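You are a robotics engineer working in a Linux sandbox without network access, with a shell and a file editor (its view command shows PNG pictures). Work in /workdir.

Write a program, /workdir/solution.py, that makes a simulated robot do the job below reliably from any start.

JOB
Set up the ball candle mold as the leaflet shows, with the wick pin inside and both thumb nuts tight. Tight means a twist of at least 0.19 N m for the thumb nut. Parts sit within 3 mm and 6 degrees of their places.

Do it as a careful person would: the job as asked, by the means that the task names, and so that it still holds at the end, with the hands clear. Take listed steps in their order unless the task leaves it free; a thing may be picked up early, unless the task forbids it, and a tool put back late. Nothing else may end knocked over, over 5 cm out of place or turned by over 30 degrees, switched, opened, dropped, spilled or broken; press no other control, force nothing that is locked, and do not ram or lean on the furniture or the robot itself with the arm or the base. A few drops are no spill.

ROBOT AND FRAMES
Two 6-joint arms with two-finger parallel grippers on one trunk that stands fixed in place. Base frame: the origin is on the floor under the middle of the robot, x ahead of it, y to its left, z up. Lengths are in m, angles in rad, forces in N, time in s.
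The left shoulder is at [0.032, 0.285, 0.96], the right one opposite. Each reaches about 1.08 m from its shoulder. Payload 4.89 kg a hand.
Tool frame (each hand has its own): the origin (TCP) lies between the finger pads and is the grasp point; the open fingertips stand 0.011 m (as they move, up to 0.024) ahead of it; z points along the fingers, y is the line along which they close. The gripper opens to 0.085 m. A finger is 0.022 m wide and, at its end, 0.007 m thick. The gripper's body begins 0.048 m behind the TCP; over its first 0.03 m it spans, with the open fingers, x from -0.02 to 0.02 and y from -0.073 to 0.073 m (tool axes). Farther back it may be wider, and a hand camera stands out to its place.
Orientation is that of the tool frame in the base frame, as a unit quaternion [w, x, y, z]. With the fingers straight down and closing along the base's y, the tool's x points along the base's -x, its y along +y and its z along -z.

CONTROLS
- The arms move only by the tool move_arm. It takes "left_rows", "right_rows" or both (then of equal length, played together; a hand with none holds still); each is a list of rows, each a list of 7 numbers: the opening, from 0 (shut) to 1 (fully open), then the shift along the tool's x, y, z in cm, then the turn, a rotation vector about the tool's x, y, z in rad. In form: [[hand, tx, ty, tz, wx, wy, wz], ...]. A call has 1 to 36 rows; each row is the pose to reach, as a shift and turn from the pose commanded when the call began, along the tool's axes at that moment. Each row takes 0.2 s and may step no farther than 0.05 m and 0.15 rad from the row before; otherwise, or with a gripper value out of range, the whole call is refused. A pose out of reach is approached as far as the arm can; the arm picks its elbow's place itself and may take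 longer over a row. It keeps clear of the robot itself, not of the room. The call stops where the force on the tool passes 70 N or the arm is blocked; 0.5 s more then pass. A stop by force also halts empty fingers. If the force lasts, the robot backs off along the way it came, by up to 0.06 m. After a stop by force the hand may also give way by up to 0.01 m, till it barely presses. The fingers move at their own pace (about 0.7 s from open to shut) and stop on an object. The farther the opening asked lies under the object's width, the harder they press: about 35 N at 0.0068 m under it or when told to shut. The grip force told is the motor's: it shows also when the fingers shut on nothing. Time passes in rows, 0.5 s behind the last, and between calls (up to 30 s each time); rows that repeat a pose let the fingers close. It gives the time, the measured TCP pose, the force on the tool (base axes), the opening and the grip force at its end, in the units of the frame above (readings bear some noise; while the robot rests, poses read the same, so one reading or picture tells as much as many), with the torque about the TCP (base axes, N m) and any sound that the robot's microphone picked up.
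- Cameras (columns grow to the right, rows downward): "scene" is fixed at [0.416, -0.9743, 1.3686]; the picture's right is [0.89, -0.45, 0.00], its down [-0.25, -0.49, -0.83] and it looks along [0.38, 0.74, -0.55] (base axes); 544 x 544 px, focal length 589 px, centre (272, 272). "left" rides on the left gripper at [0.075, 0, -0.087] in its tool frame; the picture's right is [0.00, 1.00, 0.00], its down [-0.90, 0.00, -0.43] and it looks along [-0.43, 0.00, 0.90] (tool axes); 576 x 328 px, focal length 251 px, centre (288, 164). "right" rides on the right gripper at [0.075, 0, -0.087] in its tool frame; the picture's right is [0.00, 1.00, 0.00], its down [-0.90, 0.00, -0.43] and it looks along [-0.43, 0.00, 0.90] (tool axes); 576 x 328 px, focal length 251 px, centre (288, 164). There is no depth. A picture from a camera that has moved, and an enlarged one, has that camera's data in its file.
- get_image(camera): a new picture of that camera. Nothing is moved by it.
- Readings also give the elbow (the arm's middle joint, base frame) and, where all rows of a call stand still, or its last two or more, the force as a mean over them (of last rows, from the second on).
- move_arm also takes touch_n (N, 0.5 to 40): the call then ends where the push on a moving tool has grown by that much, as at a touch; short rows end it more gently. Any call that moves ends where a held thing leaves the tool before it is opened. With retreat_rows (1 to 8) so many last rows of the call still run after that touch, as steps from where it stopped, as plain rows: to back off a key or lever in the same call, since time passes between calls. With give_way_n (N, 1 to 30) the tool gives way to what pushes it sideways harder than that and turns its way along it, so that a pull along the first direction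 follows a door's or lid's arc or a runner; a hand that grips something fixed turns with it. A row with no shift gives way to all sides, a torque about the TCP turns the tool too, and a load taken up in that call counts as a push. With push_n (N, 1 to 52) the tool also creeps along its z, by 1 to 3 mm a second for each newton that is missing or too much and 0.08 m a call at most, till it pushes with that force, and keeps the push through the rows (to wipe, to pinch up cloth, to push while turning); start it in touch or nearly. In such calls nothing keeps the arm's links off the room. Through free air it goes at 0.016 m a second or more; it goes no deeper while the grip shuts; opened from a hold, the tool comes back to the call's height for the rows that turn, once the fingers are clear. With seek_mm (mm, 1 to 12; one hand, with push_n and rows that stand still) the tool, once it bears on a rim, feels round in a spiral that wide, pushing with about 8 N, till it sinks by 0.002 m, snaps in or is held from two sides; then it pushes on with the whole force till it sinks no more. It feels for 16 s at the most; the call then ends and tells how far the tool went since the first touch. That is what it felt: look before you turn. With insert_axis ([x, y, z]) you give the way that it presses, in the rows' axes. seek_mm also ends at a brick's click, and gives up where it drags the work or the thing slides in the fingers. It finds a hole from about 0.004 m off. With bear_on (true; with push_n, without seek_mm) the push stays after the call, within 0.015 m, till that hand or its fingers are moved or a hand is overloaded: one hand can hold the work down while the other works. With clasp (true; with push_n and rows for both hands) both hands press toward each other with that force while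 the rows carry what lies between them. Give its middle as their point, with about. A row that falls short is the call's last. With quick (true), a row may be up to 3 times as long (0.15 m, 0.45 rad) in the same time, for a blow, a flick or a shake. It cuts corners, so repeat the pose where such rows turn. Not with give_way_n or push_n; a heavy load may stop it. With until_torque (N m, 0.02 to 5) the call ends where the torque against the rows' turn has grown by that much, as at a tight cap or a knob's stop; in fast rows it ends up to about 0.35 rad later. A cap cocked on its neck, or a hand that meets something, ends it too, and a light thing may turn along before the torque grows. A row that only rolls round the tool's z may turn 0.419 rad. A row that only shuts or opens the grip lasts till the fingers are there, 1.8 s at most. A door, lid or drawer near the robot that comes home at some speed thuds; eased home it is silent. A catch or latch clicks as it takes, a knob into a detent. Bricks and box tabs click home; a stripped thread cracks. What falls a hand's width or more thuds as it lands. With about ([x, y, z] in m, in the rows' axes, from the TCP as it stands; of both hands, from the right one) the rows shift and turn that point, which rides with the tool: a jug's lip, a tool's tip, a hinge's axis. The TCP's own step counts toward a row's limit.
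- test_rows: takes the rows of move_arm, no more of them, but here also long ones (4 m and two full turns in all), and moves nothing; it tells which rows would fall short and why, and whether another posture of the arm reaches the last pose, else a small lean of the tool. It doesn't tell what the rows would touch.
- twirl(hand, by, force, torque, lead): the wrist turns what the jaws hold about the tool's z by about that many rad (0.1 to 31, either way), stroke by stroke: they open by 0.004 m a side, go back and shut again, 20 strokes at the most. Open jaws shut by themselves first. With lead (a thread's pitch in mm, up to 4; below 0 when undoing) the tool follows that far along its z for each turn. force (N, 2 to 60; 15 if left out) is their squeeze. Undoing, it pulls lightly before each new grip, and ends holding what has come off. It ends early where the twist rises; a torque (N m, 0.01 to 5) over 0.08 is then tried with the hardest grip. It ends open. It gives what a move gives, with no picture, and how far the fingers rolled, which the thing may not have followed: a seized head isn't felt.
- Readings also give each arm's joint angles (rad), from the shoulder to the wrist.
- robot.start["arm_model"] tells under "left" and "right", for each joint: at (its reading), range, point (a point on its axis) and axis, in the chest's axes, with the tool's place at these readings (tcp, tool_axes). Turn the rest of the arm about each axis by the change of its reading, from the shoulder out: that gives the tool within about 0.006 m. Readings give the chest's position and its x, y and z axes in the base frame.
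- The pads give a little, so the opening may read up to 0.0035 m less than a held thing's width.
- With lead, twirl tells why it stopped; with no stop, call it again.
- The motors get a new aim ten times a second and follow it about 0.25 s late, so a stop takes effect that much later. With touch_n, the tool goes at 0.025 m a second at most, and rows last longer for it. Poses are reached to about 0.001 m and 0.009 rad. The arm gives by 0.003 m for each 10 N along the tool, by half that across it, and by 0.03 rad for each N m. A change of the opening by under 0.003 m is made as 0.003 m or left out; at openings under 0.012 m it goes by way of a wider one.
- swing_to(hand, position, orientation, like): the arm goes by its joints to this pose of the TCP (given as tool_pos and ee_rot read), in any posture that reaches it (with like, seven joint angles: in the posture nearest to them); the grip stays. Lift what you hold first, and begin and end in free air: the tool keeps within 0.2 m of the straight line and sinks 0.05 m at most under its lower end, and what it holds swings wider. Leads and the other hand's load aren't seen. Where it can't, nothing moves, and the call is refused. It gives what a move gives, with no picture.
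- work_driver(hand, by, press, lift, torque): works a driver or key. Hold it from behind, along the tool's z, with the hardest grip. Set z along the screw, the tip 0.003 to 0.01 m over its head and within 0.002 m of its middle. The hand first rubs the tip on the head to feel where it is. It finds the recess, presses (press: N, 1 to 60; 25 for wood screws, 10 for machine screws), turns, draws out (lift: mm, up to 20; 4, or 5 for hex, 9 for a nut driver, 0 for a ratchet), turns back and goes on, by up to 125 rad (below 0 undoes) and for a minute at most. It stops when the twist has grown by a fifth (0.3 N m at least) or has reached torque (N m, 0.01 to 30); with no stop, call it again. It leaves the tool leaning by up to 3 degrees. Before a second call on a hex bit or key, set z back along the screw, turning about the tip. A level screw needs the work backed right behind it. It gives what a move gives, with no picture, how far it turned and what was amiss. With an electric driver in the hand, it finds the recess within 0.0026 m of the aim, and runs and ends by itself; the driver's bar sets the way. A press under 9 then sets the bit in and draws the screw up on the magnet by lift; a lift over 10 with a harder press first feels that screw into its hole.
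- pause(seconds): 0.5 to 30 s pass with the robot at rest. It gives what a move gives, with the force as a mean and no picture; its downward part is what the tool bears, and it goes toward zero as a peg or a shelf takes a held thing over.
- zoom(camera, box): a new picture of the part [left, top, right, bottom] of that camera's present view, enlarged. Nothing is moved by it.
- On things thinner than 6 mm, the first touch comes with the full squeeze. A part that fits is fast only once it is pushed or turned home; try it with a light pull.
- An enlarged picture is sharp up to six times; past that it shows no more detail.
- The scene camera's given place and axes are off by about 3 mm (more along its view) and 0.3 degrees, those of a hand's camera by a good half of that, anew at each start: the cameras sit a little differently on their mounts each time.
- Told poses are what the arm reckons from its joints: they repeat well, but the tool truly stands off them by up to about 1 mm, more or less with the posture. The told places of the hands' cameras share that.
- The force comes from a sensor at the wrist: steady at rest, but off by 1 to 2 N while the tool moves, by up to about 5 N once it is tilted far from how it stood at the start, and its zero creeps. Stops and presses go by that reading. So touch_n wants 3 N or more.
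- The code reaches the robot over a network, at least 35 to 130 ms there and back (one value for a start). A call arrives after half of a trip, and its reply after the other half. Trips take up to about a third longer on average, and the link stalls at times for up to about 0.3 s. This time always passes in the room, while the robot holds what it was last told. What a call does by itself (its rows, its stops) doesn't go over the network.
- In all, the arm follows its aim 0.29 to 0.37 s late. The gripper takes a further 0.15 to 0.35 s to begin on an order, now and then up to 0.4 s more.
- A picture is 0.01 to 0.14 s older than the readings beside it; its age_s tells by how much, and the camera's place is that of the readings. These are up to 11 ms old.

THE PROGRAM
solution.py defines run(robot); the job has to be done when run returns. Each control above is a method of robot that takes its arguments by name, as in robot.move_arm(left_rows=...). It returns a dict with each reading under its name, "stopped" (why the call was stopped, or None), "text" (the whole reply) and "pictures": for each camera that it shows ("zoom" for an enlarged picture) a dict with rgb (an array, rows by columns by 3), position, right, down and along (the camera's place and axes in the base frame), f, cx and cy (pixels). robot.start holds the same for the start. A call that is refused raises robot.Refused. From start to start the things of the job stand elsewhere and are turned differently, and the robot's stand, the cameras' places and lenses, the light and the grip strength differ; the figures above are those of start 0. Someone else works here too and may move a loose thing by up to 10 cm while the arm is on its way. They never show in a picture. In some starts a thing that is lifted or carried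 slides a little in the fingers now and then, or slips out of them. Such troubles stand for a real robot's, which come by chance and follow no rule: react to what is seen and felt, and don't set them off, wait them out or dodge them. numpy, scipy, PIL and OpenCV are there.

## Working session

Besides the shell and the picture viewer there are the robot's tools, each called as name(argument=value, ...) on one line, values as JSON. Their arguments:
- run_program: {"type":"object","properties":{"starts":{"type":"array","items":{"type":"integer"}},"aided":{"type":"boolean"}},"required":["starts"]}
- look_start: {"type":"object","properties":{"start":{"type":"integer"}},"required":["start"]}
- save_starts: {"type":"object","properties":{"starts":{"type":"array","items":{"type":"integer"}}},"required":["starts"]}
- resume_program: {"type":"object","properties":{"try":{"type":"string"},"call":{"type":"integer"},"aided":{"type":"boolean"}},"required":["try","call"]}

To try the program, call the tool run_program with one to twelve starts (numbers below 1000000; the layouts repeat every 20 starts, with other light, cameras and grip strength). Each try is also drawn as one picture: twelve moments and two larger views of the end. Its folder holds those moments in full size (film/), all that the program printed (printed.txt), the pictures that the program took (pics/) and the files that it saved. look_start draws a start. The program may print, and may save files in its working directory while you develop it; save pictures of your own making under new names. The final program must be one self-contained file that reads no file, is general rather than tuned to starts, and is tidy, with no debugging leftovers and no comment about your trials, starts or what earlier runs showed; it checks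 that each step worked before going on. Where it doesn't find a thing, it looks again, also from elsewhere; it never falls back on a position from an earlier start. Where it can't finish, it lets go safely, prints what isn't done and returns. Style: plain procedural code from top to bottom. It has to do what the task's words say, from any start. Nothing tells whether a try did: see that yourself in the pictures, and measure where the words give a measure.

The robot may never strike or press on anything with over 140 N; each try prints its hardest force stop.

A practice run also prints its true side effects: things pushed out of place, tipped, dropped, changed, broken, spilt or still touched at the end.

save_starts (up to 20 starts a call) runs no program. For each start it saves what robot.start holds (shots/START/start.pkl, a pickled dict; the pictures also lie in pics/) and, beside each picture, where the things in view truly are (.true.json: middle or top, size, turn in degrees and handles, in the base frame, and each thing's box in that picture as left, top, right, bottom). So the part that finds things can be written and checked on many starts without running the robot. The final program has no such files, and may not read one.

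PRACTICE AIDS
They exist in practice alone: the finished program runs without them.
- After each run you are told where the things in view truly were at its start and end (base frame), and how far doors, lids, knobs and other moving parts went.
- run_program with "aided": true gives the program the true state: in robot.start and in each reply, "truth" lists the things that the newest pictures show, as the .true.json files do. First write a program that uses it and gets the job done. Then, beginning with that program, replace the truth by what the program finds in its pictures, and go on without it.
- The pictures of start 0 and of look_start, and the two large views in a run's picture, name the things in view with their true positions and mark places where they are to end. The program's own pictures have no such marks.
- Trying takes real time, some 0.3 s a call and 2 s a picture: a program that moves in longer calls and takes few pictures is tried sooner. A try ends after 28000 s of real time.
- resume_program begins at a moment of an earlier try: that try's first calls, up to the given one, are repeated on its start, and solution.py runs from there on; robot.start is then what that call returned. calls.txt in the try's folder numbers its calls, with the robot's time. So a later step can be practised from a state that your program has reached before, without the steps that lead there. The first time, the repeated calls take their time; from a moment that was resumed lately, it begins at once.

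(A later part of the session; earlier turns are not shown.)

```bash
cd /workdir; cat src/c_vision.py
```

```text
# ---------------------------------------------------------------- fitting shapes to pictures

def make_view(picture, camera, hands):
    """A picture with its camera's pose, its gradients and the hands (pose, opening) that may hide things."""
    rgb = np.asarray(picture["rgb"], np.float32)
    smooth = cv2.GaussianBlur(rgb, (0, 0), 0.7)
    grey = smooth.mean(2, keepdims=True)
    layers = grey + 2.0 * (smooth - grey)
    light = cv2.GaussianBlur(grey, (0, 0), 8) + 25
    du, dv = (cv2.Scharr(layers, -1, *order) / (32 * light[..., None]) for order in ((1, 0), (0, 1)))
    red, green, blue = np.log(smooth + 4).transpose(2, 0, 1)
    warm, deep = red - green, green - blue
    colours = {"teal": warm < -0.1, "red": (warm > 0.55) & (deep < warm), "gold": (deep > 0.75) & (warm < 0.75),
               "steel": np.abs(warm - 0.06) < 0.14, None: np.ones(warm.shape, bool)}
    colours["plain"] = ~(colours["teal"] | colours["red"] | colours["gold"])
    return SimpleNamespace(rgb=rgb, camera=camera, hands=hands, f=picture["f"], size=np.array(rgb.shape[1::-1]),
                           centre=np.array([picture["cx"], picture["cy"]]) - 0.5,
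                           layers=layers, light=light, du=du, dv=dv, colours=colours, changed=None)


def with_changes(view, earlier, points):
    """The view, marked where it differs from an earlier one from about the same place, and round the points."""
    corners = np.array(level(oblong(BENCH_FRONT, WALL, -0.3, BENCH_END)[:4], BENCH + 0.01))
    warp = cv2.getPerspectiveTransform(*np.float32([project(earlier, corners), project(view, corners)]))
    before = cv2.warpPerspective(earlier.rgb, warp, view.size.tolist(), borderMode=cv2.BORDER_REPLICATE)
    before, now = (np.log(cv2.GaussianBlur(rgb, (0, 0), 0.9) + 25) for rgb in (before, view.rgb))
    before += np.median(now - before, (0, 1))
    change = np.linalg.norm(now - np.clip(now, cv2.erode(before, None), cv2.dilate(before, None)), axis=2)
    changed = cv2.dilate(np.clip(change / 0.12 - 0.5, 0, 1), None)
    for u, v in project(view, points).clip(-99, 9999):
        cv2.circle(changed, (round(u), round(v)), 3, 1, -1)
    return SimpleNamespace(**{**vars(view), "changed": changed})


def project(view, points):
    local = to_frame(view.camera, points)
    return local[..., :2] / np.maximum(local[..., 2:], 0.01) * view.f + view.centre


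def lookup(view, layer, points):
    """The layer's values where the points show, and zero off the picture."""
    u, v = np.moveaxis(np.int32(np.clip(project(view, points) + 1.5, 0, view.size + 1)), -1, 0)
    return np.pad(layer, 1)[v, u]


def in_core(model, points):
    """Which points, in a thing's own frame, lie well inside it."""
    cells = np.clip(np.int32((points - model.low) / (0.5 * MM) + 0.5), 0, np.array(model.core.shape) - 1)
    return model.core[cells[..., 0], cells[..., 1], cells[..., 2]]


def behind(eye, points, things):
    """Which points are hidden from the eye by the things (shape, pose)."""
    hidden, ways = np.zeros(len(points), bool), unit(eye - points)
    steps = np.cumsum(np.linspace(0.6, 2.0, 80))[:, None] * MM
    for model, place in things:
        to_middle = to_base(place, model.middle) - points
        near = np.flatnonzero(~hidden & (np.linalg.norm(np.cross(to_middle, ways), axis=1) < model.size + 0.01))
        starts, slopes = to_frame(place, points[near]), ways[near] @ place[:3, :3]
        hidden[near] = in_core(model, starts[:, None] + slopes[:, None] * steps).any(1)
    return hidden


def visible(view, points, things):
    pixels, eye = project(view, points), view.camera[:3, 3]
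    seen = ((pixels > 3) & (pixels < view.size - 4)).all(1)
    seen[seen] = ~behind(eye, points[seen], things)
    for tool, width in view.hands:
        starts, end = to_frame(tool, points[seen])[:, None], to_frame(tool, eye)
        rays = starts + (end - 0.03 * unit(end - starts) - starts) * np.linspace(0.02, 1, 60)[:, None]
        seen[seen] = ~in_hand(rays, width, 0.5 * MM).any(1)
    return seen


def outline(model, place, eye):
    """Points on the sharp edges and on the outlines of round walls as seen from the eye, each with
    the normal of the plane through the eye that touches the edge there."""
    x, radius, z, way_r, way_z = model.walls.T
    ex, ey, ez = to_frame(place, eye)
    outward = np.cross(model.tangents, UP)
    facing = (outward * ([ex, ey, ez] - model.points)).sum(1) > 0
    points, tangents = [model.points - outward * (model.rounding * facing)[:, None]], [model.tangents]
    cosine = (radius + way_r / way_z * (ez - z)) / np.hypot(ex - x, ey)
    for side in (-1, 1):
        angle = np.arctan2(ey, ex - x) + side * np.arccos(np.clip(cosine, -1, 1))
        c, s, real = np.cos(angle), np.sin(angle), np.abs(cosine) < 0.95
        points.append(np.column_stack([x + radius * c, radius * s, z])[real])
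        tangents.append(np.column_stack([way_r * c, way_r * s, way_z])[real])
    points = to_base(place, np.vstack(points))
    return points, unit(np.cross(np.vstack(tangents) @ place[:3, :3].T, points - eye))


def edge_strength(slope):
    return slope ** 2 / (slope ** 2 + 0.03 ** 2)


def edge_matches(view, model, place, others, span):
    """The visible outline points and their normals; for each the offsets (m) and strengths of the best
    picture edges within the span, and the size of a pixel there."""
    points, normals = outline(model, place, view.camera[:3, 3])
    seen = visible(view, points, [(model, place), *others])
    points, normals = points[seen], normals[seen]
    if len(points) == 0:
        return points, normals, np.zeros((0, 4)), np.zeros((0, 4)), np.zeros(0)
    across = normals @ view.camera[:3, :2]
    pixel = to_frame(view.camera, points)[:, 2] * np.linalg.norm(across, axis=1) / view.f
    across = unit(across)[:, None]
    sideways = across[..., ::-1] * [1, -1]
    count = int(min(span / pixel.mean(), 60)) + 3
    spots = project(view, points)[:, None] + np.arange(-count, count + 1)[:, None] * across
    du, dv = (sum(cv2.remap(layer, np.float32(spots + k * sideways), None, cv2.INTER_LINEAR)
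                  for k in (-1.2, 0, 1.2)) / 3 for layer in (view.du, view.dv))
    slope, askew = (np.linalg.norm(du * way[..., :1] + dv * way[..., 1:], axis=2) for way in (across, sideways))
    before, here, after = slope[:, :-2], slope[:, 1:-1], slope[:, 2:]
    peaks = np.maximum(here - 2 * askew[:, 1:-1], 0) * ((here > before) & (here >= after))
    offsets = np.arange(1 - count, count) + (after - before) / (2 * np.maximum(2 * here - before - after, 1e-6))
    best = np.argsort(-peaks, axis=1)[:, :4]
    return (points, normals, np.take_along_axis(offsets, best, 1) * pixel[:, None],
            edge_strength(np.take_along_axis(peaks, best, 1)), pixel)


def levers(points, normals, frame):
    """How far the points move along their normals with each shift and turn of the frame."""
    normals = normals @ frame[:3, :3]
    return np.hstack([normals, np.cross(to_frame(frame, points), normals)])


def best_step(matches, slack, gone, span, tries):
    """The change of the unknowns that brings most outline points onto picture edges, sought from many
    random beginnings, and how well each point then lies."""
    shifts, offsets, strengths, pixel = map(np.concatenate, zip(*matches))
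    steps = RNG.normal(size=(tries, len(slack))) * slack * np.linspace(0, 0.3 if gone.any() else 1, tries)[:, None]
    for blur in np.geomspace(max(span / 5, 0.3 * MM), 0.15 * MM, 10):
        width = np.hypot(blur, 0.5 * pixel)[:, None]
        likely = strengths * np.exp(-0.5 * ((offsets - (steps @ shifts.T)[..., None]) / width) ** 2)
        weight = 0.1 / (likely.sum(2) + 0.3) / width.T ** 2
        normal = (shifts.T * (weight * likely.sum(2))[:, None]) @ shifts + np.diag(slack ** -2)
        pull = (weight * (likely * offsets).sum(2)) @ shifts - gone / slack ** 2
        steps = np.linalg.solve(normal, pull[..., None])[..., 0]
    near = (strengths * np.exp(-0.25 * ((offsets - (steps @ shifts.T)[..., None]) / width) ** 2)).max(2)
    best = np.argmax(near.sum(1) - 2 * (((steps + gone) / slack) ** 2).sum(1))
    return steps[best], near[best]


def fit(views, model, guess, slack, others=(), frame=None, tries=60):
    """The pose near the guess that lays the model's edges best on those of the pictures, and the share
    of its visible edges that are there. Slack is how far it may be off, as shifts (m) and turns (rad)
    of the frame: by default the base axes through its middle. Each camera's aim may be a little off, too."""
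    frame = pose(to_base(guess, model.middle)) if frame is None else frame
    span = 2 * max(slack[:3]) + model.size * max(slack[3:]) + MM
    slack = np.append(slack, [AIM_ERROR] * 2 * len(views))
    place, gone, views = guess, 0 * slack, [SimpleNamespace(**vars(view)) for view in views]
    for count, reach in ((tries, span), (tries // 2, 0.3 * span), (1, 0)):
        matches = []
        for view, own in zip(views, np.eye(len(views))):
            points, normals, *rest = edge_matches(view, model, place, others, reach + MM)
            aim = -levers(points, normals, view.camera)[:, 3:5]
            matches.append((np.hstack([levers(points, normals, frame), np.kron(own, aim)]), *rest))
        step, near = best_step(matches, slack, gone, reach, count)
        place, gone = frame @ pose(step[:3], step[3:6]) @ np.linalg.inv(frame) @ place, gone + step
        for view, (pitch, yaw) in zip(views, step[6:].reshape(-1, 2)):
            view.camera = view.camera @ pose(turn=(pitch, yaw, 0))
    return place, near.sum() / (len(near) + 20)


def fit_mount(views, model, place):
    """From pictures of one thing on the bench, taken all round with one camera: the error of that
    camera's mount, the thing's pose and the share of its edges that are there."""
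    slack = np.array([4 * MM, 4 * MM, 0.1 * MM, 1e-3, 1e-3, 0.02] + [2 * MM] * 3 + [0.003] * 3)
    mount, gone = np.eye(4), np.zeros(12)
    for count, reach in ((150, 7 * MM), (50, 2 * MM), (1, 0)):
        matches = []
        for view in views:
            points, normals, *rest = edge_matches(view, model, place, [], reach + MM)
            matches.append((np.hstack([levers(points, normals, place), -levers(points, normals, view.camera)]), *rest))
        step, near = best_step(matches, slack, gone, reach, count)
        place, mount, gone = place @ pose(step[:3], step[3:6]), mount @ pose(step[6:9], step[9:]), gone + step
        for view in views:
            view.camera = view.camera @ pose(step[6:9], step[9:])
    return mount, place, near.sum() / (len(near) + 20)


# ---------------------------------------------------------------- searching the bench

def edge_direction(view, normals):
    """In which of eight directions the edges with those normals run in the picture."""
    across = normals @ view.camera[:3, :2]
    return np.round(np.arctan2(across[:, 1], across[:, 0]) * 8 / np.pi).astype(int) % 8


def thin_lines(view, offset):
    """By how much each pixel differs, in the same way, from both that lie that offset to its sides."""
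    sides = [view.layers - cv2.warpAffine(view.layers, np.column_stack([np.eye(2), sign * offset]), view.size.tolist())
             for sign in (-1, 1)]
    contrast = np.sqrt(np.maximum((sides[0] * sides[1]).sum(2), 0)) - 0.3 * np.linalg.norm(sides[0] - sides[1], axis=2)
    return np.maximum(contrast / view.light - 0.05, 0)


def search_layers(view, model, others):
    """Picture edges by direction (8 layers), thickened, and last the thing's colour; all without what the
    other known things account for, and without what has not changed since the thing was last seen."""
    eye, layers = view.camera[:3, 3], []
    pixel = (eye[2] - BENCH) * 1.15 / view.f
    changed = np.float32(1) if view.changed is None else view.changed
    for angle in np.arange(8) * np.pi / 8:
        c, s = np.float32([np.cos(angle), np.sin(angle)])
        slope, askew = (np.linalg.norm(view.du * u + view.dv * v, axis=2) for u, v in ((c, s), (-s, c)))
        layers.append(changed * edge_strength(np.maximum(slope - 2 * askew, 0)))
        if model is SHAPES["wick pin"]:
            ridge = edge_strength(0.25 * thin_lines(view, 0.003 / pixel * np.array([c, s])))
            layers[-1] = ridge if view.changed is None else (layers[-1] + changed * ridge) / 2
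    colour = np.float32(view.colours["plain" if model.colour == "steel" else model.colour]) * changed
    border, ways = along(level(oblong(BENCH_FRONT, WALL, -0.4, BENCH_END), BENCH), 0.002)
    edges = [(border, np.cross(ways, border - eye))] + [outline(other, place, eye) for other, place in others]
    points, normals = map(np.vstack, zip(*edges))
    seen = ~behind(eye, points, others)
    marks = [(layers[k], point) for point, way in zip(points[seen], edge_direction(view, normals[seen]))
             for k in (way - 1, way, way - 7)]
    marks += [(colour, point) for other, place in others if model.colour and other.colour == model.colour
              for point in to_base(place, other.skin)]
    for layer, point in marks:
        u, v = np.clip(project(view, point), -99, 9999)
        cv2.circle(layer, (round(u), round(v)), round(0.0028 / pixel), 0, -1)
    reach = cv2.getStructuringElement(cv2.MORPH_ELLIPSE, (2 * round(0.0017 / pixel) + 1,) * 2)
    layers = [cv2.GaussianBlur(cv2.dilate(layer, reach), (0, 0), MM / pixel) for layer in layers]
    return np.array([*(layers - 0.6 * np.mean(layers, 0)), cv2.GaussianBlur(colour, (0, 0), MM / pixel)], np.float32)


def orientations(model, tilts):
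    """Turns that cover every heading, and every spin that matters, at those tilts."""
    step = min(0.3, 0.0065 / model.size)
    spins = [0] if model.is_round else np.arange(-np.pi / 2, np.pi / 2, step * (1.7 if max(tilts) > 0 else 0.8))
    step *= 1 if model.is_round else 2.5
    return [pose(turn=tilt * np.array([-np.sin(heading), np.cos(heading), 0])) @ spin(angle)
            for tilt in tilts for angle in spins
            for heading in np.linspace(0, 2 * np.pi, max(1, round(2 * np.pi * np.sin(tilt) / step)), endpoint=False)]


def coarse_scores(view, layers, model, turned, middles, count):
    """How well the thing, turned like that, matches the layers with its middle at each of the places."""
    middle, eye = middles.mean(0), view.camera[:3, 3]
    place = pose(middle) @ turned @ pose(-model.middle)
    points, normals = outline(model, place, eye)
    chosen = RNG.permutation(len(points))[:2 * count]
    chosen = chosen[~behind(eye, points[chosen], [(model, place)])][:count]
    layer, points = edge_direction(view, normals[chosen]), points[chosen]
    if model.colour not in (None, "steel") or view.changed is not None:
        layer = np.append(layer, [8] * (count // 4))
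        points = np.vstack([points, to_base(place, model.skin[:count // 4])])
    spots, starts = np.float32((points - middle) @ view.camera[:3, :3]), np.float32(to_frame(view.camera, middles))
    scale = view.f / (starts[:, 2:] + spots[:, 2])
    u, v = (np.int32(np.clip((starts[:, k, None] + spots[:, k]) * scale + float(view.centre[k] + 0.5),
                             0, view.size[k] - 1)) for k in (0, 1))
    return layers[layer, v, u].sum(1) / max(len(layer), 1)


def plausibility(views, model, place, others):
    """Less than 1 for a pose that lies inside other things, or where the thing's colour doesn't show."""
    points = to_base(place, model.middle + 0.93 * (model.skin[:200] - model.middle))
    inside = np.any([points[:, 2] < BENCH - 0.002] + [in_core(other, to_frame(at, points)) for other, at in others], 0)
    colour = "plain" if model.colour == "steel" else model.colour
    hits = np.concatenate([lookup(view, view.colours[colour], points[visible(view, points, others)]) for view in views])
    coloured = hits.sum() / (len(hits) + 1) / (0.35 if colour == "teal" else 0.7)
    return min(1, coloured) * np.interp(inside.mean(), [0.2, 0.4], [1, 0])


def is_new(views, model, place, others):
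    """Less than 1 for a pose where the pictures have hardly changed since the thing was seen elsewhere."""
    points = to_base(place, model.skin[:200])
    changed = np.concatenate([np.ones(8)] + [lookup(view, view.changed, points[visible(view, points, others)])
                                             for view in views if view.changed is not None])
    return min(1, changed.mean() / 0.45)


def is_borne(model, place, others):
    """Whether the bench and the other things touch the thing on all sides of its centre of mass."""
    points = to_base(place, model.skin)
    touching = points[:, 2] < BENCH + 0.005
    for other, at in others:
        touching |= cKDTree(to_base(at, other.skin)).query(points, distance_upper_bound=0.006)[0] < 1
    reach = (points[touching] - points.mean(0)) @ spin(np.arange(8) * np.pi / 4)[:, :3, 0].T
    return reach.max(0, initial=-1).min() > -0.003


def likely_feet(views, layers, model, region, others):
    """Places over the region (two corners) where a thing may rest, on the bench or on other things, and
    near which a view shows its colour."""
    (x0, y0), (x1, y1) = np.clip(region, (BENCH_FRONT + 0.008, -0.3), (WALL - 0.006, 0.25))
    grid = np.mgrid[x0:x1:0.003, y0:y1:0.003].reshape(2, -1).T
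    heights = np.vstack([[[0, 0, BENCH]]] + [to_base(place, other.skin[:400]) for other, place in others])
    under = cKDTree(heights[:, :2]).query_ball_point(grid, max(0.012, model.size / 2))
    support = np.array([min(heights[near, 2].max(initial=BENCH + 0.006), BENCH + 0.075) for near in under])
    feet = np.vstack([np.column_stack([grid[support >= z], np.full((support >= z).sum(), z)])
                      for z in np.arange(BENCH + 0.001, support.max() + 0.004, 0.004)])
    spots, shown = feet + UP * model.size / 2, np.zeros(len(feet), int)
    for view, layer in zip(views, layers):
        distance = cv2.distanceTransform(np.uint8(layer[8] < 0.6), cv2.DIST_L2, 3)
        reach = (model.size / 2 + 0.005) * view.f / to_frame(view.camera, spots)[:, 2]
        shown += lookup(view, 1 / (distance + 1), spots) > 1 / reach
    return feet[shown >= len(views) / 2]


def search(views, model, region, tilts, others):
    """The best poses (score, pose) of a thing lying at one of those tilts with its middle over the region."""
    layers = [search_layers(view, model, others) for view in views]
    feet, found, tried, results = likely_feet(views, layers, model, region, others), [], [], []
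    for turned in orientations(model, tilts) if len(feet) else []:
        middles = feet - UP * ((model.skin - model.middle) @ turned[2, :3]).min()
        for count, keep in ((16, len(feet) // 30 + 50), (70, 12)):
            scores = sum(coarse_scores(*pair, model, turned, middles, count) for pair in zip(views, layers))
            best = np.argsort(-scores)[:keep]
            middles, scores = middles[best], scores[best]
        found += [(score, middle, turned) for score, middle in zip(scores, middles)]
    for _, middle, turned in sorted(found, key=lambda item: -item[0]):
        if len(tried) < (6 if max(tilts) == 0 else 30) and not any(
                np.linalg.norm(middle - m) + model.size * np.linalg.norm(turn_between(t, turned)) < 0.012
                for m, t in tried):
            tried.append((middle, turned))
            place, score = fit(views, model, pose(middle) @ turned @ pose(-model.middle),
                               [0.002] * 3 + [0.004 / model.size] * 3, others, tries=24)
            results.append((score * plausibility(views, model, place, others) * is_new(views, model, place, others)
                            * is_borne(model, place, others), place))
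    return results
```

```bash
cd /workdir; cat src/d_arms.py src/e_sight.py
```

```text
# ---------------------------------------------------------------- what the arms can reach

def posture(hand, tools):
    """For tool poses: how far the arm is stretched, how far its last joint is rolled, and points along
    the wrist's housing, from the hand to the forearm."""
    shoulder, way = np.array([0.06, 0.42 * SIDES[hand], 0.96]), tools[..., :3, 2]
    wrist = tools[..., :3, 3] - 0.242 * way
    x, y, _ = np.moveaxis(wrist - shoulder, -1, 0)
    heading = np.arctan2(y, x) + SIDES[hand] * np.arcsin(0.1333 / np.hypot(x, y))
    across = np.stack([-np.sin(heading), np.cos(heading), 0 * heading], -1)
    link = unit(np.cross(across, way))
    housing = np.stack([wrist] + [wrist + 0.0997 * link + offset * SIDES[hand] * across for offset in (0, 0.07, 0.1333)], -2)
    roll = np.arctan2(-(link * tools[..., :3, 1]).sum(-1), (link * tools[..., :3, 0]).sum(-1))
    return np.linalg.norm(housing[..., -1, :] - shoulder, axis=-1), roll, housing


def room_gap(points):
    """How far points are from the bench, the wall, the leaning leaflet and the next table with its things."""
    x, y, z = np.moveaxis(points, -1, 0)
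    before = 0.44 * (z - BENCH) - 0.9 * (x - 0.715)
    blocks = [[y + 0.303, np.abs(before + 0.032) - 0.032, z - 1.005], [y + 0.335, before, z - 1.005],
              [0.28 - y, z - 0.8], [0.4 - y, 0.72 - x, z - 1.02]]
    return np.minimum.reduce([z - BENCH, WALL - x] + [np.linalg.norm(np.maximum(sides, 0), axis=0) for sides in blocks])


def hand_balls(hand, tools, width):
    """Centres and radii of balls that cover the fingertips' corners, knuckles, camera, body and wrist."""
    out = width / 2 + 0.007
    balls = np.array([(x, y, fingertip(width) - 0.002, 0) for x in (-0.011, 0.011) for y in (-out, out)]
                     + [(0, y, -0.07, 0.022) for y in (-0.05, 0.05)]
                     + [(0.08, 0, -0.1, 0.028), (-0.04, 0, -0.1, 0.024), (0, 0, -0.13, 0.043)])
    centres = balls[:, :3] @ np.swapaxes(tools[..., :3, :3], -1, -2) + tools[..., None, :3, 3]
    return np.concatenate([centres, posture(hand, tools)[2]], -2), np.append(balls[:, 3], [0.046, 0.05, 0.05, 0.05])


def strain(hand, tools, width, reach=0.808):
    """How awkward the tool poses are for the arm: infinite out of reach or against the room or the other hand."""
    stretch, roll, _ = posture(hand, tools)
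    centres, radii = hand_balls(hand, tools, width)
    gaps = room_gap(centres) - radii
    other = "left" if hand == "right" else "right"
    nearest = cKDTree(hand_balls(other, ARMS[other].tool, OPEN)[0]).query(centres[..., 8:11, :])[0].min(-1)
    cost = (np.maximum(stretch - 0.76, 0) / 0.05) ** 2 + 0.03 * roll ** 2 + np.exp(-gaps[..., 4:].min(-1).clip(0) / 0.006)
    return np.where((stretch < reach) & (np.abs(roll) < 2.95) & (gaps.min(-1) > 0) & (nearest > 0.11), cost, np.inf)


def skins(without=()):
    """Points all over the known things."""
    return np.vstack([[[0, 0, 0]]] + [to_base(place, SHAPES[name].skin) for name, place in THINGS.items()
                                      if name not in without])


def collides(tool, width, points, margin):
    return in_hand(to_frame(tool, points), width, margin).any()


# ---------------------------------------------------------------- moving the arms

def note(reply):
    """Keeps the arms' readings."""
    for hand, arm in ARMS.items():
        if hand + "_ee_rot" in reply:
            turn = Rotation.from_quat(np.roll(reply[hand + "_ee_rot"], -1)).as_rotvec()
            arm.tool, arm.width = pose(arm.offset + reply[hand + "_tool_pos"], turn), reply[hand + "_opening"]
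    return reply


def follow(robot, hand, path, step=0.04, **options):
    """Moves the tool through the poses, with the fingers as last asked. Tells whether something stopped it."""
    arm = ARMS[hand]
    poses = [arm.tool]
    for end in path:
        start = poses[-1]
        shift, turn = end[:3, 3] - start[:3, 3], turn_between(start, end)
        count = int(max(np.linalg.norm(shift) / step, np.linalg.norm(turn) / 0.135)) + 1
        poses += [moved(start, shift * k / count, turn * k / count) for k in range(1, count + 1)]
    for first in range(0, len(poses) - 1, 20):
        rows = [[arm.opening / OPEN, *(100 * local[:3, 3]), *turn_between(np.eye(4), local)]
                for local in np.linalg.inv(poses[first]) @ np.array(poses[first + 1:first + 21])]
        stopped = note(robot.move_arm(**{hand + "_rows": np.round(rows, 5).tolist()}, **options))["stopped"]
        if arm.load and (arm.width < arm.opening + 0.0015 or "left the tool" in (stopped or "")):
            name, arm.load = arm.load, None
            THINGS[name] = arm.tool @ arm.held
            raise Setback(f"the {name} has slipped out of the fingers")
        if stopped:
            return True
    return False


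def set_fingers(robot, hand, opening):
    ARMS[hand].opening = opening
    follow(robot, hand, [ARMS[hand].tool])


def settle(robot, hand, target):
    """Brings the tool to a near pose within half a millimetre, unless it meets something on the way, and tells
    whether it did. Tiny tilts free joints that stick."""
    arm = ARMS[hand]
    if follow(robot, hand, [target], 0.005, touch_n=6):
        return False
    for attempt in range(6):
        shift, turn = target[:3, 3] - arm.tool[:3, 3], turn_between(arm.tool, target)
        if np.linalg.norm(shift * [1, 1, 0.3]) < (0.5 + 0.05 * attempt) * MM and np.linalg.norm(turn) < 0.009:
            break
        follow(robot, hand, [moved(arm.tool, 0.7 * shift, 0.5 * turn + RNG.uniform(-0.003, 0.003, 3) * [1, 1, 0])])
    return True


def glide(hand, start, end, bulge):
    """Tool poses from one to the other, bulging out on the way, with the last joint rolling the way it can."""
    rolls = posture(hand, np.array([start, end]))[1]
    swing = abs(rolls[1] - rolls[0]) + np.linalg.norm(end[:3, 2] - start[:3, 2])
    share = np.linspace(0, 1, int(max(apart(start, end)[0] / 0.015, swing / 0.1)) + 3)[:, None]
    tools = pose(start[:3, 3] + share * (end - start)[:3, 3] + np.sin(np.pi * share) * bulge)
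    way = unit(start[:3, 2] + share * (end - start)[:3, 2])
    side = unit(np.cross(way, [-1, 0, 0]))
    tools[:, :3, :3] = np.stack([np.cross(side, way), side, way], -1)
    return tools @ spin(rolls[0] + share[:, 0] * (rolls[1] - rolls[0]) - posture(hand, tools)[1])


def load_passes(load, path, things):
    """Whether the load (points in the tool's frame) stays over the bench all along the path, and clear of the room
    and the things."""
    spots = load @ np.swapaxes(path[:, :3, :3], 1, 2) + path[:, None, :3, 3]
    gaps = np.minimum(room_gap(spots).min(1), spots[..., 0].mean(1) - BENCH_FRONT - 0.012)
    return spots[..., 2].min() > BENCH + 0.008 and gaps.min() > min(0.008, gaps[0] - MM, gaps[-1] - MM) \
        and all(np.isinf(things.query(points, distance_upper_bound=0.009)[0]).all() for points in spots)


def way_across(hand, start, end, width, name=None, held=None):
    """The shortest clear path from straight above one tool pose to straight above another, for an empty hand or
    one that holds the named part like that; None where there is none."""
    points = skins([name])
    things = cKDTree(points)
    bulges = np.array([(0, 0, 0), (-0.03, 0, 0), (-0.06, 0, 0), (0, 0.04, 0), (0, -0.04, 0), (-0.04, 0.08, 0),
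                       (0, 0, 0.03), (-0.04, 0, 0.06)])
    ways = [(rise, bulge) for rise in np.arange(0, 0.24, 0.008) for bulge in bulges]
    for rise, bulge in sorted(ways, key=lambda way: way[0] + np.linalg.norm(way[1])):
        height = min(start[2, 3], end[2, 3]) + rise
        path = glide(hand, *[moved(tool, UP * max(0, height - tool[2, 3])) for tool in (start, end)], bulge)
        if np.isfinite(strain(hand, path[1:], width, 0.816)).all() \
                and (not name or load_passes(to_base(held, SHAPES[name].skin), path, things)) \
                and not any(collides(tool, width, points, 0.007) for tool in path):
            return path
    return None


def travel(robot, hand, end, opening):
    """Takes the empty hand up, across and down to the pose, and its fingers to that opening on the way."""
    arm = ARMS[hand]
    path = way_across(hand, arm.tool, end, opening)
    if path is None:
        raise Setback("there is no clear way for the hand")
    if path[0, 2, 3] > arm.tool[2, 3] + 0.002:
        follow(robot, hand, path[:1], 0.01)
    arm.opening = opening
    if follow(robot, hand, path[1:]) or apart(arm.tool, path[-1])[0] > 0.01:
        raise Setback("the hand has not arrived")
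    if apart(path[-1], end)[0] > MM:
        follow(robot, hand, [end], 0.01)


def home(hand):
    """Where a hand waits: clear of the bench, with all of it in view."""
    return moved(pointing((0.68, 0.22 * SIDES[hand], 1.07), 0, 0.32), turn=(-0.4 * SIDES[hand], 0, 0))


def at_home(hand):
    distance, angle = apart(ARMS[hand].tool, home(hand))
    return distance < 0.01 and angle < 0.05


def go_home(robot, hand):
    if not at_home(hand):
        travel(robot, hand, home(hand), OPEN)


# ---------------------------------------------------------------- keeping track of the things

def camera_of(picture):
    return np.vstack([np.column_stack([picture[key] for key in ("right", "down", "along", "position")]), [0, 0, 0, 1]])


def look(robot, hand, points):
    """An enlarged view of the points and a little round them from that hand's camera."""
    arm = ARMS[hand]
    lens = SimpleNamespace(camera=arm.tool @ arm.lens, f=arm.f, centre=arm.frame / 2)
    pixels = project(lens, points[:, None] + 0.012 * np.vstack([np.eye(3), -np.eye(3)])).reshape(-1, 2)
    low, high = np.clip([pixels.min(0), pixels.max(0)], 0, arm.frame)
    box = arm.frame * max(((high - low) / arm.frame).max(), 1 / 6)
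    corner = np.clip((low + high - box) / 2, 0, arm.frame - box)
    picture = robot.zoom(camera=hand, box=np.append(corner, corner + box).round(1).tolist())["pictures"]["zoom"]
    camera = moved(camera_of(picture) @ arm.mount, arm.offset + arm.home_offset * at_home(hand))
    return make_view(picture, camera, [(other.tool, other.width) for other in ARMS.values()])


def look_at(robot, names):
    """Views of those things from both hands."""
    points = skins([name for name in THINGS if name not in names])[1::10]
    return [look(robot, hand, points) for hand in ARMS]


def region_corners(region):
    return np.array([(x, y, BENCH + 0.02) for x, _ in region for _, y in region])


def look_from_home(robot):
    HOME_VIEWS.update({region: [look(robot, hand, region_corners(region)) for hand in ARMS] for region in REGIONS})


def home_views(name, region):
    """The newest views of a half of the bench, marked with what has changed since the thing was last seen."""
    if name not in SIGHTINGS:
        return HOME_VIEWS[region]
    earlier, place = SIGHTINGS[name]
    return [with_changes(*pair, to_base(place, SHAPES[name].skin)) for pair in zip(HOME_VIEWS[region], earlier[region])]


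def is_sure(name):
    """Whether a thing shows plainly in the newest views."""
    return name in SIGHTINGS and SIGHTINGS[name][0][REGIONS[0]] is HOME_VIEWS[REGIONS[0]]


def others_than(name):
    return [(SHAPES[other], place) for other, place in THINGS.items() if other != name]


def refine(views, name, guess, slack=0.003):
    """The score and the pose of a thing that lies about as guessed. One that may as well stand upright does."""
    model, others, results = SHAPES[name], others_than(name), []
    on_bench, swing = name in ("stand", "board"), min(1.3 * slack / model.size, 0.15)
    if tilt_of(guess) < 0.2 or on_bench:
        upright = pose(guess[:3, 3]) @ spin(np.arctan2(guess[1, 0], guess[0, 0]))
        upright[2, 3] = BENCH if on_bench else upright[2, 3]
        place, score = fit(views, model, upright, [slack, slack, 1e-5 if on_bench else slack, 1e-4, 1e-4, swing], others)
        results.append((score, place))
    if not on_bench:
        place, score = fit(views, model, guess, [slack] * 3 + [swing] * 3, others)
        results.append((score * (0.92 if tilt_of(place) < 0.2 else 1), place))
    return best_of([(score * plausibility(views, model, place, others), place) for score, place in results])


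def confirm(robot, name, guess):
    """The score and the pose of a thing that may lie about as guessed, from enlarged views of that place."""
    return refine([look(robot, hand, to_base(guess, SHAPES[name].skin[:100])) for hand in ARMS], name, guess)


def tilts_to_try(name):
    """The tilts at which a thing is sought, round by round: upright, at rest on its side, then anyhow."""
    model = SHAPES[name]
    if name not in PARTS:
        return [[0], [], [], []]
    tilts = np.arange(0.3, np.pi, 0.3) if model.is_round else np.arange(0.2, np.pi, 0.2)
    return [[0], model.rests, tilts[:11 if model.is_round else 4], tilts[11 if model.is_round else 4:]]


def best_of(finds):
    return max(finds, key=lambda find: find[0], default=(0, None))


def seek(robot, best):
    """Searches the views from home for things. Takes and updates, for each, the best (score, pose) so far."""
    for stage in range(4):
        for name in best:
            model, tilts, others = SHAPES[name], tilts_to_try(name)[stage], others_than(name)
            if best[name][0] >= (SURE if stage < 3 else FAIR) or len(tilts) == 0:
                continue
            views = {region: home_views(name, region) for region in REGIONS}
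            found = [find for region in REGIONS for find in search(views[region], model, region, tilts, others)]
            for score, place in sorted(found, key=lambda find: -find[0])[:3]:
                if best[name][0] < SURE and score > 0.2:
                    score, place = confirm(robot, name, place)
                    score *= is_new(sum(views.values(), []), model, place, others)
                    best[name] = best_of([best[name], (score, place)])
            if best[name][0] >= SURE:
                THINGS[name] = best[name][1]


def update(robot, names):
    """Finds those things again, where they were or else anywhere; one that isn't found is forgotten. The stand
    may be half hidden by parts not yet found."""
    best = dict.fromkeys(names, (0, None))
    for name in [name for name in names if name in THINGS]:
        score, place = refine(sum(HOME_VIEWS.values(), []), name, THINGS[name])
        if score < SURE:
            score, place = confirm(robot, name, THINGS[name])
        best[name] = (score * (1.2 if apart(THINGS[name], place)[0] < 0.003 else 1), place)
    for name, (score, place) in best.items():
        THINGS[name] = place
        if score < SURE:
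            del THINGS[name]
    seek(robot, best)
    for name, (score, place) in best.items():
        if score > (0.7 if name == "stand" else 1) * FAIR:
            THINGS[name] = place
        if score >= SURE:
            SIGHTINGS[name] = dict(HOME_VIEWS), place


def look_closer(robot, name):
    """Seeks a thing in views from several sides above it: where it seems to be, then over each half of the bench."""
    model, regions = SHAPES[name], list(REGIONS)
    if name in THINGS:
        middle = to_base(THINGS.pop(name), model.middle)[:2]
        regions.insert(0, (middle - 0.03, middle + 0.03))
    for region in regions:
        x, y = np.clip(np.mean(region, 0), (0.77, -0.2), (0.86, 0.18))
        hand, half = ("left", REGIONS[0]) if y > -0.04 else ("right", REGIONS[1])
        corners = region_corners(np.add(region, [[-model.size / 2], [model.size / 2]]))
        views, best = list(home_views(name, half)), (0, None)
        for heading in (-1.1, 0, 1.1):
            travel(robot, hand, pointing((x - 0.03 * abs(heading), y - 0.03 * heading, 0.97), heading, 0.1), OPEN)
            views.append(look(robot, hand, corners))
        go_home(robot, hand)
        for tilts in tilts_to_try(name):
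            if best[0] < SURE and len(tilts):
                best = best_of([best, *search(views, model, region, tilts, others_than(name))])
        if best[0] > 0.8 * FAIR:
            THINGS[name] = best_of([best, refine(views[2:], name, best[1])])[1]
            return
    raise Setback(f"the {name} is nowhere to be seen")


def seat(name):
    """Where a part belongs on the stand as it now stands."""
    along_stand, height, _, base = SEATS[name]
    return pose(np.append(THINGS[base][:2, 3], BENCH + height)) @ pose(turn=turn_between(np.eye(4), THINGS["stand"])) \
        @ pose((along_stand, 0, 0))


def nearest_alike(name, place, goal):
    """Of the poses that look the same as the goal, the one nearest to the part's."""
    local = goal[:3, :3].T @ place[:3, :3]
    angle = np.arctan2(local[1, 0] - local[0, 1], local[0, 0] + local[1, 1])
    return goal @ spin(angle if SHAPES[name].is_round else np.pi * np.round(angle / np.pi))


def is_seated(name, above):
    """Whether a part sits in its seat, or at most so far above it. A nut may have run down its stud."""
    if name not in THINGS or SEATS[name][3] not in THINGS:
        return False
    goal = nearest_alike(name, THINGS[name], seat(name))
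    x, y, z = to_frame(goal, THINGS[name][:3, 3])
    return np.hypot(x, y) < 0.003 and -0.003 - 0.006 * (name in NUTS) < z < above and apart(goal, THINGS[name])[1] < 0.1


def is_covered(name, seated):
    """Whether a seated part is shut in by one that came after it, so that it can neither move nor be seen well."""
    cover = {"lower half": "gasket", "wick pin": "dome", "gasket": "dome", "dome": NUTS[0]}.get(name)
    return name in seated and cover in THINGS and apart(THINGS[cover], seat(cover))[0] < 0.02


def move_with_stand(seated):
    for name in seated:
        THINGS[name] = moved(seat(name), UP * (THINGS[name] - seat(name))[2, 3])


def update_stand(robot, seated):
    before = THINGS.get("stand", spin(np.pi / 2))
    update(robot, ["stand"])
    try:
        if "stand" not in THINGS:
            look_closer(robot, "stand")
    finally:
        THINGS["stand"] = nearest_alike("stand", before, THINGS.get("stand", before))
    move_with_stand(seated)


def survey(robot, seated, tight):
    """Looks over the bench from home. Takes the parts that were last seen seated, and gives those that are."""
    look_from_home(robot)
    update_stand(robot, seated)
    update(robot, [name for name in EASIEST_FIRST if name not in seated])
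    update_stand(robot, seated)
    fast = [name for name in seated if name in tight or is_covered(name, seated)]
    update(robot, [name for name in seated if name not in fast])
    return [name for name in PARTS if name in fast or is_seated(name, 0.006 if name == "wick pin" else 0.0035)]


def calibrate(robot):
    """Finds the stand, and from views all round it how each camera sits and how the hands' frames differ."""
    look_from_home(robot)
    update_stand(robot, [])
    places, mounts = {}, {}
    for hand in ARMS:
        views = []
        for heading in (-0.9, 0, 0.9):
            travel(robot, hand, pointing((0.8, -0.03, 0.93), heading * SIDES[hand], 0), OPEN)
            views.append(look(robot, hand, skins()[1::10]))
        go_home(robot, hand)
        mounts[hand], places[hand], score = fit_mount(views, SHAPES["stand"], THINGS["stand"])
        if score < SURE:
            raise Setback("the views of the stand do not agree")
    stand = moved(places["right"], (places["left"] - places["right"])[:3, 3] / 2)
    for hand, arm in ARMS.items():
        arm.mount, arm.offset = mounts[hand], (stand - places[hand])[:3, 3]
        arm.tool = moved(arm.tool, arm.offset)
    for arm, view in zip(ARMS.values(), look_at(robot, ["stand"])):
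        arm.home_offset = (stand - refine([view], "stand", stand)[1])[:3, 3]
    THINGS["stand"] = stand
```

```bash
cd /workdir; cat src/f_plan.py
```

```text
# ---------------------------------------------------------------- choosing how to hold a part and where to take it

def pinch(frame, headings, width, opening, depth, extra=0):
    """A way to grip a part: the fingers come along the z axis of that frame on it, at one of the headings and
    with that opening, till their tips are so deep past it, and shut on that width. Extra counts against it."""
    return SimpleNamespace(frame=frame, point=frame[:3, 3], headings=headings, width=width, opening=opening,
                           depth=depth, extra=extra)


def grips(name):
    all_round, across = np.arange(24) * np.pi / 12, np.array([0, np.pi])
    beside_ears = np.add.outer(across, np.radians([-50, -35, -18, 0, 18, 35, 50])).ravel()
    flange = pose(UP * {"lower half": 0.032, "dome": 0.002}.get(name, 0.0015))
    ears = [flange @ pose((x, 0, 0)) for x in (-0.054, 0.054)]
    rim = [flange @ spin(angle) @ pose((0, 0.0335, 0)) for angle in beside_ears[[0, 2, 4, 6, 7, 9, 11, 13]]]
    thin = name == "gasket"
    edges = [pinch(at, across, 0.02, 0.034, 0.004, 0 if thin else 4) for at in ears] \
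        + [pinch(at, across, 0.011 if thin else 0.013, 0.025, 0.004, 1.5 if thin else 4) for at in rim]
    faces = [pinch(at @ pose(turn=(-np.pi / 2, 0, 0)), across, 0.004, 0.02, 0.0005, 5) for at in rim] \
        + [pinch(at @ pose(turn=(np.pi / 2, 0, 0)), across, 0.004, 0.02, 0.002, 5) for at in ears]
    if name == "lower half":
        return [pinch(flange, beside_ears, 0.078, OPEN, 0.009), pinch(pose(UP * 0.004), all_round, 0.034, 0.05, 0.003),
                *edges, *faces]
    if name == "dome":
        return [pinch(pose(UP * 0.038), all_round, 0.024, 0.04, 0.006), pinch(flange, beside_ears, 0.078, OPEN, 0.004, 2),
                *edges[:2], *faces]
    if name == "wick pin":
        return [pinch(pose(UP * z), all_round, 0.003, 0.025, 0.01, extra) for z, extra in ((0.065, 0), (0.04, 0.5), (0.09, 1))]
    if name == "cup":
        return [pinch(pose(UP * 0.03), all_round, 0.048, 0.062, 0.009), pinch(pose(UP * 0.004), all_round, 0.0166, 0.03, 0.003, 2)]
    if name in NUTS:
        return [pinch(pose(UP * 0.021), all_round, 0.025, 0.04, 0.0055),
                pinch(pose(UP * 0.004), all_round, 0.014, 0.028, 0.003, 2),
                pinch(pose(UP * 0.013, (np.pi / 2, 0, 0)), across, 0.026, 0.04, 0.003, 2)]
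    return edges + faces


def narrowed(grip):
    """The same grip with the fingers barely open, for a tight place."""
    return pinch(grip.frame, grip.headings, grip.width, max(grip.width + 0.007, 0.013), grip.depth, grip.extra + 1.5)


def grasps(grip, place):
    """Tool poses for that grip on a part at that place, some raised to keep off what lies below, and their costs."""
    leans = np.append([0, 0.13, 0.26], np.arange(0.42, np.pi, 0.177))
    heading, lean, rise = (values.ravel() for values in np.meshgrid(
        grip.headings, np.append(leans, -leans[1:]), np.array([0, 1.5, 3, 4.5, 6.5, 8.5, 10.5, 12.5]) * MM))
    tools = place @ grip.frame @ pointing((0, 0, 0), heading, lean) @ pose(UP * (grip.depth - fingertip(grip.width)))
    shift = rise[:, None] * tools[:, 2, :3] * [1, 0, 1]
    good = (tools[:, 2, 2] < -0.55) & (np.abs(shift[:, 0]) < 0.0095) & (grip.depth + shift[:, 2] > -0.6 * MM)
    cost = grip.extra + 2 * np.minimum(lean ** 2, 1) + 200 * rise + RNG.uniform(0, 0.1, len(lean))
    return (tools @ pose(shift))[good], (cost + missed(tools))[good]


def missed(tools):
    """What counts against tool poses for being like those that have failed."""
    scale = np.array([1, 1, 1, 60])
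    return sum(2.5 * np.exp(-((tools - miss) ** 2 * scale ** 2).sum((-1, -2))) for miss in MISSES)


def hand_fits(tool, grip, part, around):
    """Whether the hand can come down over the part, and shut on it, without touching anything else."""
    return not (collides(moved(tool, UP * 1.5 * MM), grip.width, around, 1.5 * MM)
                or any(collides(moved(tool, UP * rise), grip.opening, points, 1.5 * MM)
                       for rise in (0.0015, 0.012, 0.024, 0.04, 0.06) for points in (part, around)))


def plan(name, goals, goal_costs, height, along=(), to_turn=False):
    """The easiest way to take a part to one of the goals, coming from that height over it, or None. With things
    named as along it is slid together with them; a part that is to be turned there is held along its axis."""
    place, skin, options = THINGS[name], SHAPES[name].skin, []
    top = to_base(place, skin)[:, 2].max()
    for hand in ARMS:
        for grip in grips(name) + [narrowed(grip) for grip in grips(name)]:
            tools, costs = grasps(grip, place)
            lifts = UP * np.maximum(top + 0.02 + fingertip(grip.width) - tools[:, 2:3, 3], 0.03)
            costs = costs + strain(hand, tools, grip.opening) + strain(hand, moved(tools, lifts), grip.opening, 0.815)
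            options += [(costs[k], hand, grip, tools[k], lifts[k]) for k in np.flatnonzero(np.isfinite(costs))]
    around, staying, ways = skins([name]), skins([name, *along]), []
    around = around[np.linalg.norm(around - place[:3, 3], axis=1) < 0.25]
    for cost, hand, grip, tool, lift in sorted(options, key=lambda option: option[0]):
        if len(ways) > 5 and cost + goal_costs.min() > min(way.cost for way in ways) + 0.5:
            break
        held = np.linalg.inv(tool) @ place
        ends = goals @ np.linalg.inv(held)
        usable = (ends[:, 2, 2] < -0.9995) & (np.abs(posture(hand, ends)[1] + 0.6) < 1.2) if to_turn else ends[:, 2, 2] < -0.55
        if not usable.any() or not hand_fits(tool, grip, to_base(place, skin), around):
            continue
        totals = np.where(usable, cost + goal_costs, np.inf) + strain(hand, ends, grip.opening) \
            + strain(hand, moved(ends, UP * height), grip.width, 0.813)
        for k in np.argsort(totals)[:min(12, np.isfinite(totals).sum())]:
            if hand_fits(ends[k], grip, to_base(goals[k], skin), staying):
                ways.append(SimpleNamespace(cost=totals[k], hand=hand, grip=grip, tool=tool, held=held, lift=lift,
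                                            goal=goals[k], end=moved(ends[k], UP * height)))
                break
    for way in sorted(ways, key=lambda way: way.cost)[:25]:
        if way_across(way.hand, home(way.hand), moved(way.tool, way.lift), way.grip.opening) is not None and (
                along or not height or way_across(way.hand, way.tool, way.end, way.grip.width, name, way.held) is not None):
            return way
    return None


def free_room(points, without):
    """How far, seen from above, points are from the bench's borders and from the known things."""
    free = np.pad(np.ones((146, 270), bool), 1)

    def cells(spots):
        index = np.int32((spots[..., :2] - [BENCH_FRONT, -0.3]) / 0.002).clip(0, np.array(free.shape) - 1)
        return index[..., 0], index[..., 1]

    free[cells(skins(without))] = False
    return 0.002 * ndimage.distance_transform_edt(free)[cells(points)]


def free_spots(name, turns):
    """Poses on the free bench for a part turned in each of those ways, and what speaks against each."""
    model = SHAPES[name]
    grid = np.mgrid[BENCH_FRONT + 0.05:WALL - 0.06:0.015, -0.26:0.22:0.015].reshape(2, -1).T
    awkward = 3 * np.linalg.norm(grid - [0.78, -0.03], axis=1) \
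        + 30 * np.maximum(posture("right", pointing(np.insert(grid, 2, 0.8, 1), 0, 0))[0] - 0.78, 0)
    goals, costs = [], []
    for turn in turns:
        points = to_base(turn, model.skin - model.middle)
        room = free_room(grid[:, None] + points[:150, :2], [name]).min(1)
        cost = np.where(room > 0.008, awkward + 0.03 / (room + MM) + RNG.uniform(0, 0.3, len(grid)), np.inf)
        for k in np.argsort(cost)[:5]:
            goals.append(pose([*grid[k], BENCH - points[:, 2].min()]) @ turn @ pose(-model.middle))
            costs.append(cost[k])
    return np.array(goals), np.array(costs)


def righted(place, tilt):
    """The turns, at all headings, that a part has once it is tipped up the shortest way till that tilt is left."""
    turn, headings = pose(turn=turn_between(np.eye(4), place)), spin(np.arange(24) * np.pi / 12)
    axes = headings[::3, :3, 0] if tilt_of(place) > 2.9 else [unit(np.cross(place[:3, 2], UP))]
    return np.vstack([headings @ pose(turn=axis * (tilt_of(place) - tilt)) @ turn for axis in axes])


def plan_on_bench(name):
    """A way to put a part on the free bench so that it is easier to take: upright, or so nearly that it rights
    itself; else on its side with its top toward the robot; else, from upside down, on its side anyhow; else,
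    from a tight place, as it lies. None where there is no way."""
    place, model = THINGS[name], SHAPES[name]
    tilt, side = tilt_of(place), model.rests[0] if model.rests else 0
    choices = [righted(place, 0), righted(place, model.topples / 2), righted(place, model.topples * 0.75)]
    if tilt > model.topples:
        lying = [righted(place, side + more) for more in (0, 0.3)[:1 + (tilt > side + 0.5)]]
        choices += [turns[turns[:, 0, 2] < -0.8 * np.hypot(*turns[:, :2, 2].T)] for turns in lying]
        choices += lying * (tilt > side + 0.5) + [righted(place, tilt)]
    for turns in choices:
        goals, costs = free_spots(name, turns)
        way = plan(name, moved(goals, UP * release_gap(name)), costs, 0.02)
        if way:
            return way
    return None


def slide_costs(name, shifts):
    """What speaks against sliding a part by each of the shifts: things in its way, and little room at the end."""
    points, around, costs = to_base(THINGS[name], SHAPES[name].skin[:300]), skins([name]), []
    tall = cKDTree(np.vstack([[[0, 0]], around[around[:, 2] > points[:, 2].min() + 0.003, :2]]))
    for shift in shifts:
        swept = np.vstack([points + UP * 1.5 * MM + share * shift for share in np.linspace(0.1, 1, 8)])
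        rubbing = sum(in_core(model, to_frame(at, swept)).mean() for model, at in others_than(name))
        x, y, _ = points.mean(0) + shift
        outside = np.maximum([x - WALL + 0.1, BENCH_FRONT + 0.05 - x, -0.22 - y, y - 0.2], 0).sum()
        costs.append(300 * rubbing + 150 * outside - 100 * min(tall.query((points + shift)[:, :2])[0].mean(), 0.05))
    return costs


def plan_nudge(name):
    """A way to bring a part into the open with the shut fingertips, pushing from behind or dragging from on top."""
    points, around = to_base(THINGS[name], SHAPES[name].skin), skins([name])
    middle, low, top = points.mean(0), points[:, 2].min(), points[:, 2].max()
    heading, lean = (values.ravel() for values in np.meshgrid(np.arange(12) * np.pi / 6, [0, 0.3, -0.3, 0.6, -0.6]))
    tips = pointing(np.outer(0.011 * np.abs(np.sin(lean)), UP), heading, lean) @ pose(-UP * fingertip(0))
    ways, options = spin(np.arange(16) * np.pi / 8)[:, :3, 0], []
    for way, cost in zip(ways, slide_costs(name, 0.03 * ways)):
        side = np.cross(way, UP)
        back = ((middle - points[np.abs((points - middle) @ side) < 0.008]) @ way).max(initial=0)
        starts = [((middle - (back + gap) * way + offset * side) * [1, 1, 0] + UP * z, abs(gap), 300 * abs(offset))
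                  for gap, offset in ((0.01, 0), (0.015, 0), (-0.025, 0), (0.012, 0.01), (0.012, -0.01))
                  for z in (low + MM, (low + top) / 2)]
        starts += [(point + UP * MM, 0, 2) for point in points[points[:, 2] > top - MM][:4]]
        for (start, gap, extra), hand in itertools.product(starts, ARMS):
            tools, shift = moved(tips, start), (0.03 + gap) * way
            costs = cost + extra + lean ** 2 + missed(tools) + RNG.uniform(0, 0.3, len(tools)) \
                + sum(strain(hand, moved(tools, step), 0) for step in (0 * UP, shift, UP * 0.04))
            options += [(costs[k], hand, tools[k], shift, gap == 0) for k in np.flatnonzero(np.isfinite(costs))]
    around = around[np.linalg.norm(around - middle, axis=1) < 0.25]
    for _, hand, tool, shift, on_top in sorted(options, key=lambda option: option[0]):
        if hand_fits(tool, SimpleNamespace(width=0, opening=0), points, around) \
                and not any(collides(moved(tool, UP * 1.5 * MM + share * shift), 0, around, MM) for share in (0.3, 0.6, 1)) \
                and way_across(hand, home(hand), moved(tool, UP * 0.04), 0) is not None:
            return hand, tool, shift, on_top
    raise Setback(f"there is no way to take the {name}")


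def release_gap(name):
    """The thin gasket is let go from a little above its place, since the fingertips reach below it."""
    return 0.005 * (name == "gasket")


def coming_height(name):
    """From how high over its seat a part is lowered."""
    _, height, entry, _ = SEATS[name]
    return (PIN_TIP - height if name in ("gasket", "dome", "cup") else entry) + 0.01


def plan_to_seat(name):
    turns = spin(np.arange(24) * np.pi / 12 if SHAPES[name].is_round else np.array([0, np.pi]))
    return plan(name, moved(seat(name), UP * release_gap(name)) @ turns, np.zeros(len(turns)), coming_height(name),
                to_turn=name in NUTS)


def stud_excess(stands):
    """By how much the studs lie too far off for the right hand to work on them upright, or too near the wall."""
    studs = (stands[..., None, :, :] @ pose([(STUD, 0, 0.105), (-STUD, 0, 0.105)]))[..., :3, 3]
    return np.maximum(posture("right", pointing(studs, 0, 0))[0] - 0.806, studs[..., 0] - WALL + 0.104).max(-1)


def plan_stand_move(handle, riders):
    """The least slide of the stand, held by that part, that brings both studs well within reach, or None."""
    stand = THINGS["stand"]
    x, y, angle = np.mgrid[-0.14:0.001:0.004, -0.08:0.081:0.004, -0.9:0.91:0.05].reshape(3, -1)
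    stands = moved(stand, np.column_stack([x, y, 0 * x]), np.outer(angle, UP))
    border = along(level(oblong(-75, 75, -45, 45), 0), 10)[0] * MM
    room = free_room(border @ np.swapaxes(stands[:, :3, :3], 1, 2) + stands[:, None, :3, 3], ["stand", *riders]).min(1)
    cost = (np.hypot(x, y) / 0.045) ** 4 + (angle / 0.45) ** 4 + 0.002 / (room + MM)
    cost[(room < 0.006) | (stud_excess(stands) > -0.006)] = np.inf
    best = np.argsort(cost)[:5]
    return plan(handle, stands[best] @ np.linalg.inv(stand) @ THINGS[handle], cost[best], 0.03, ["stand", *riders])
```

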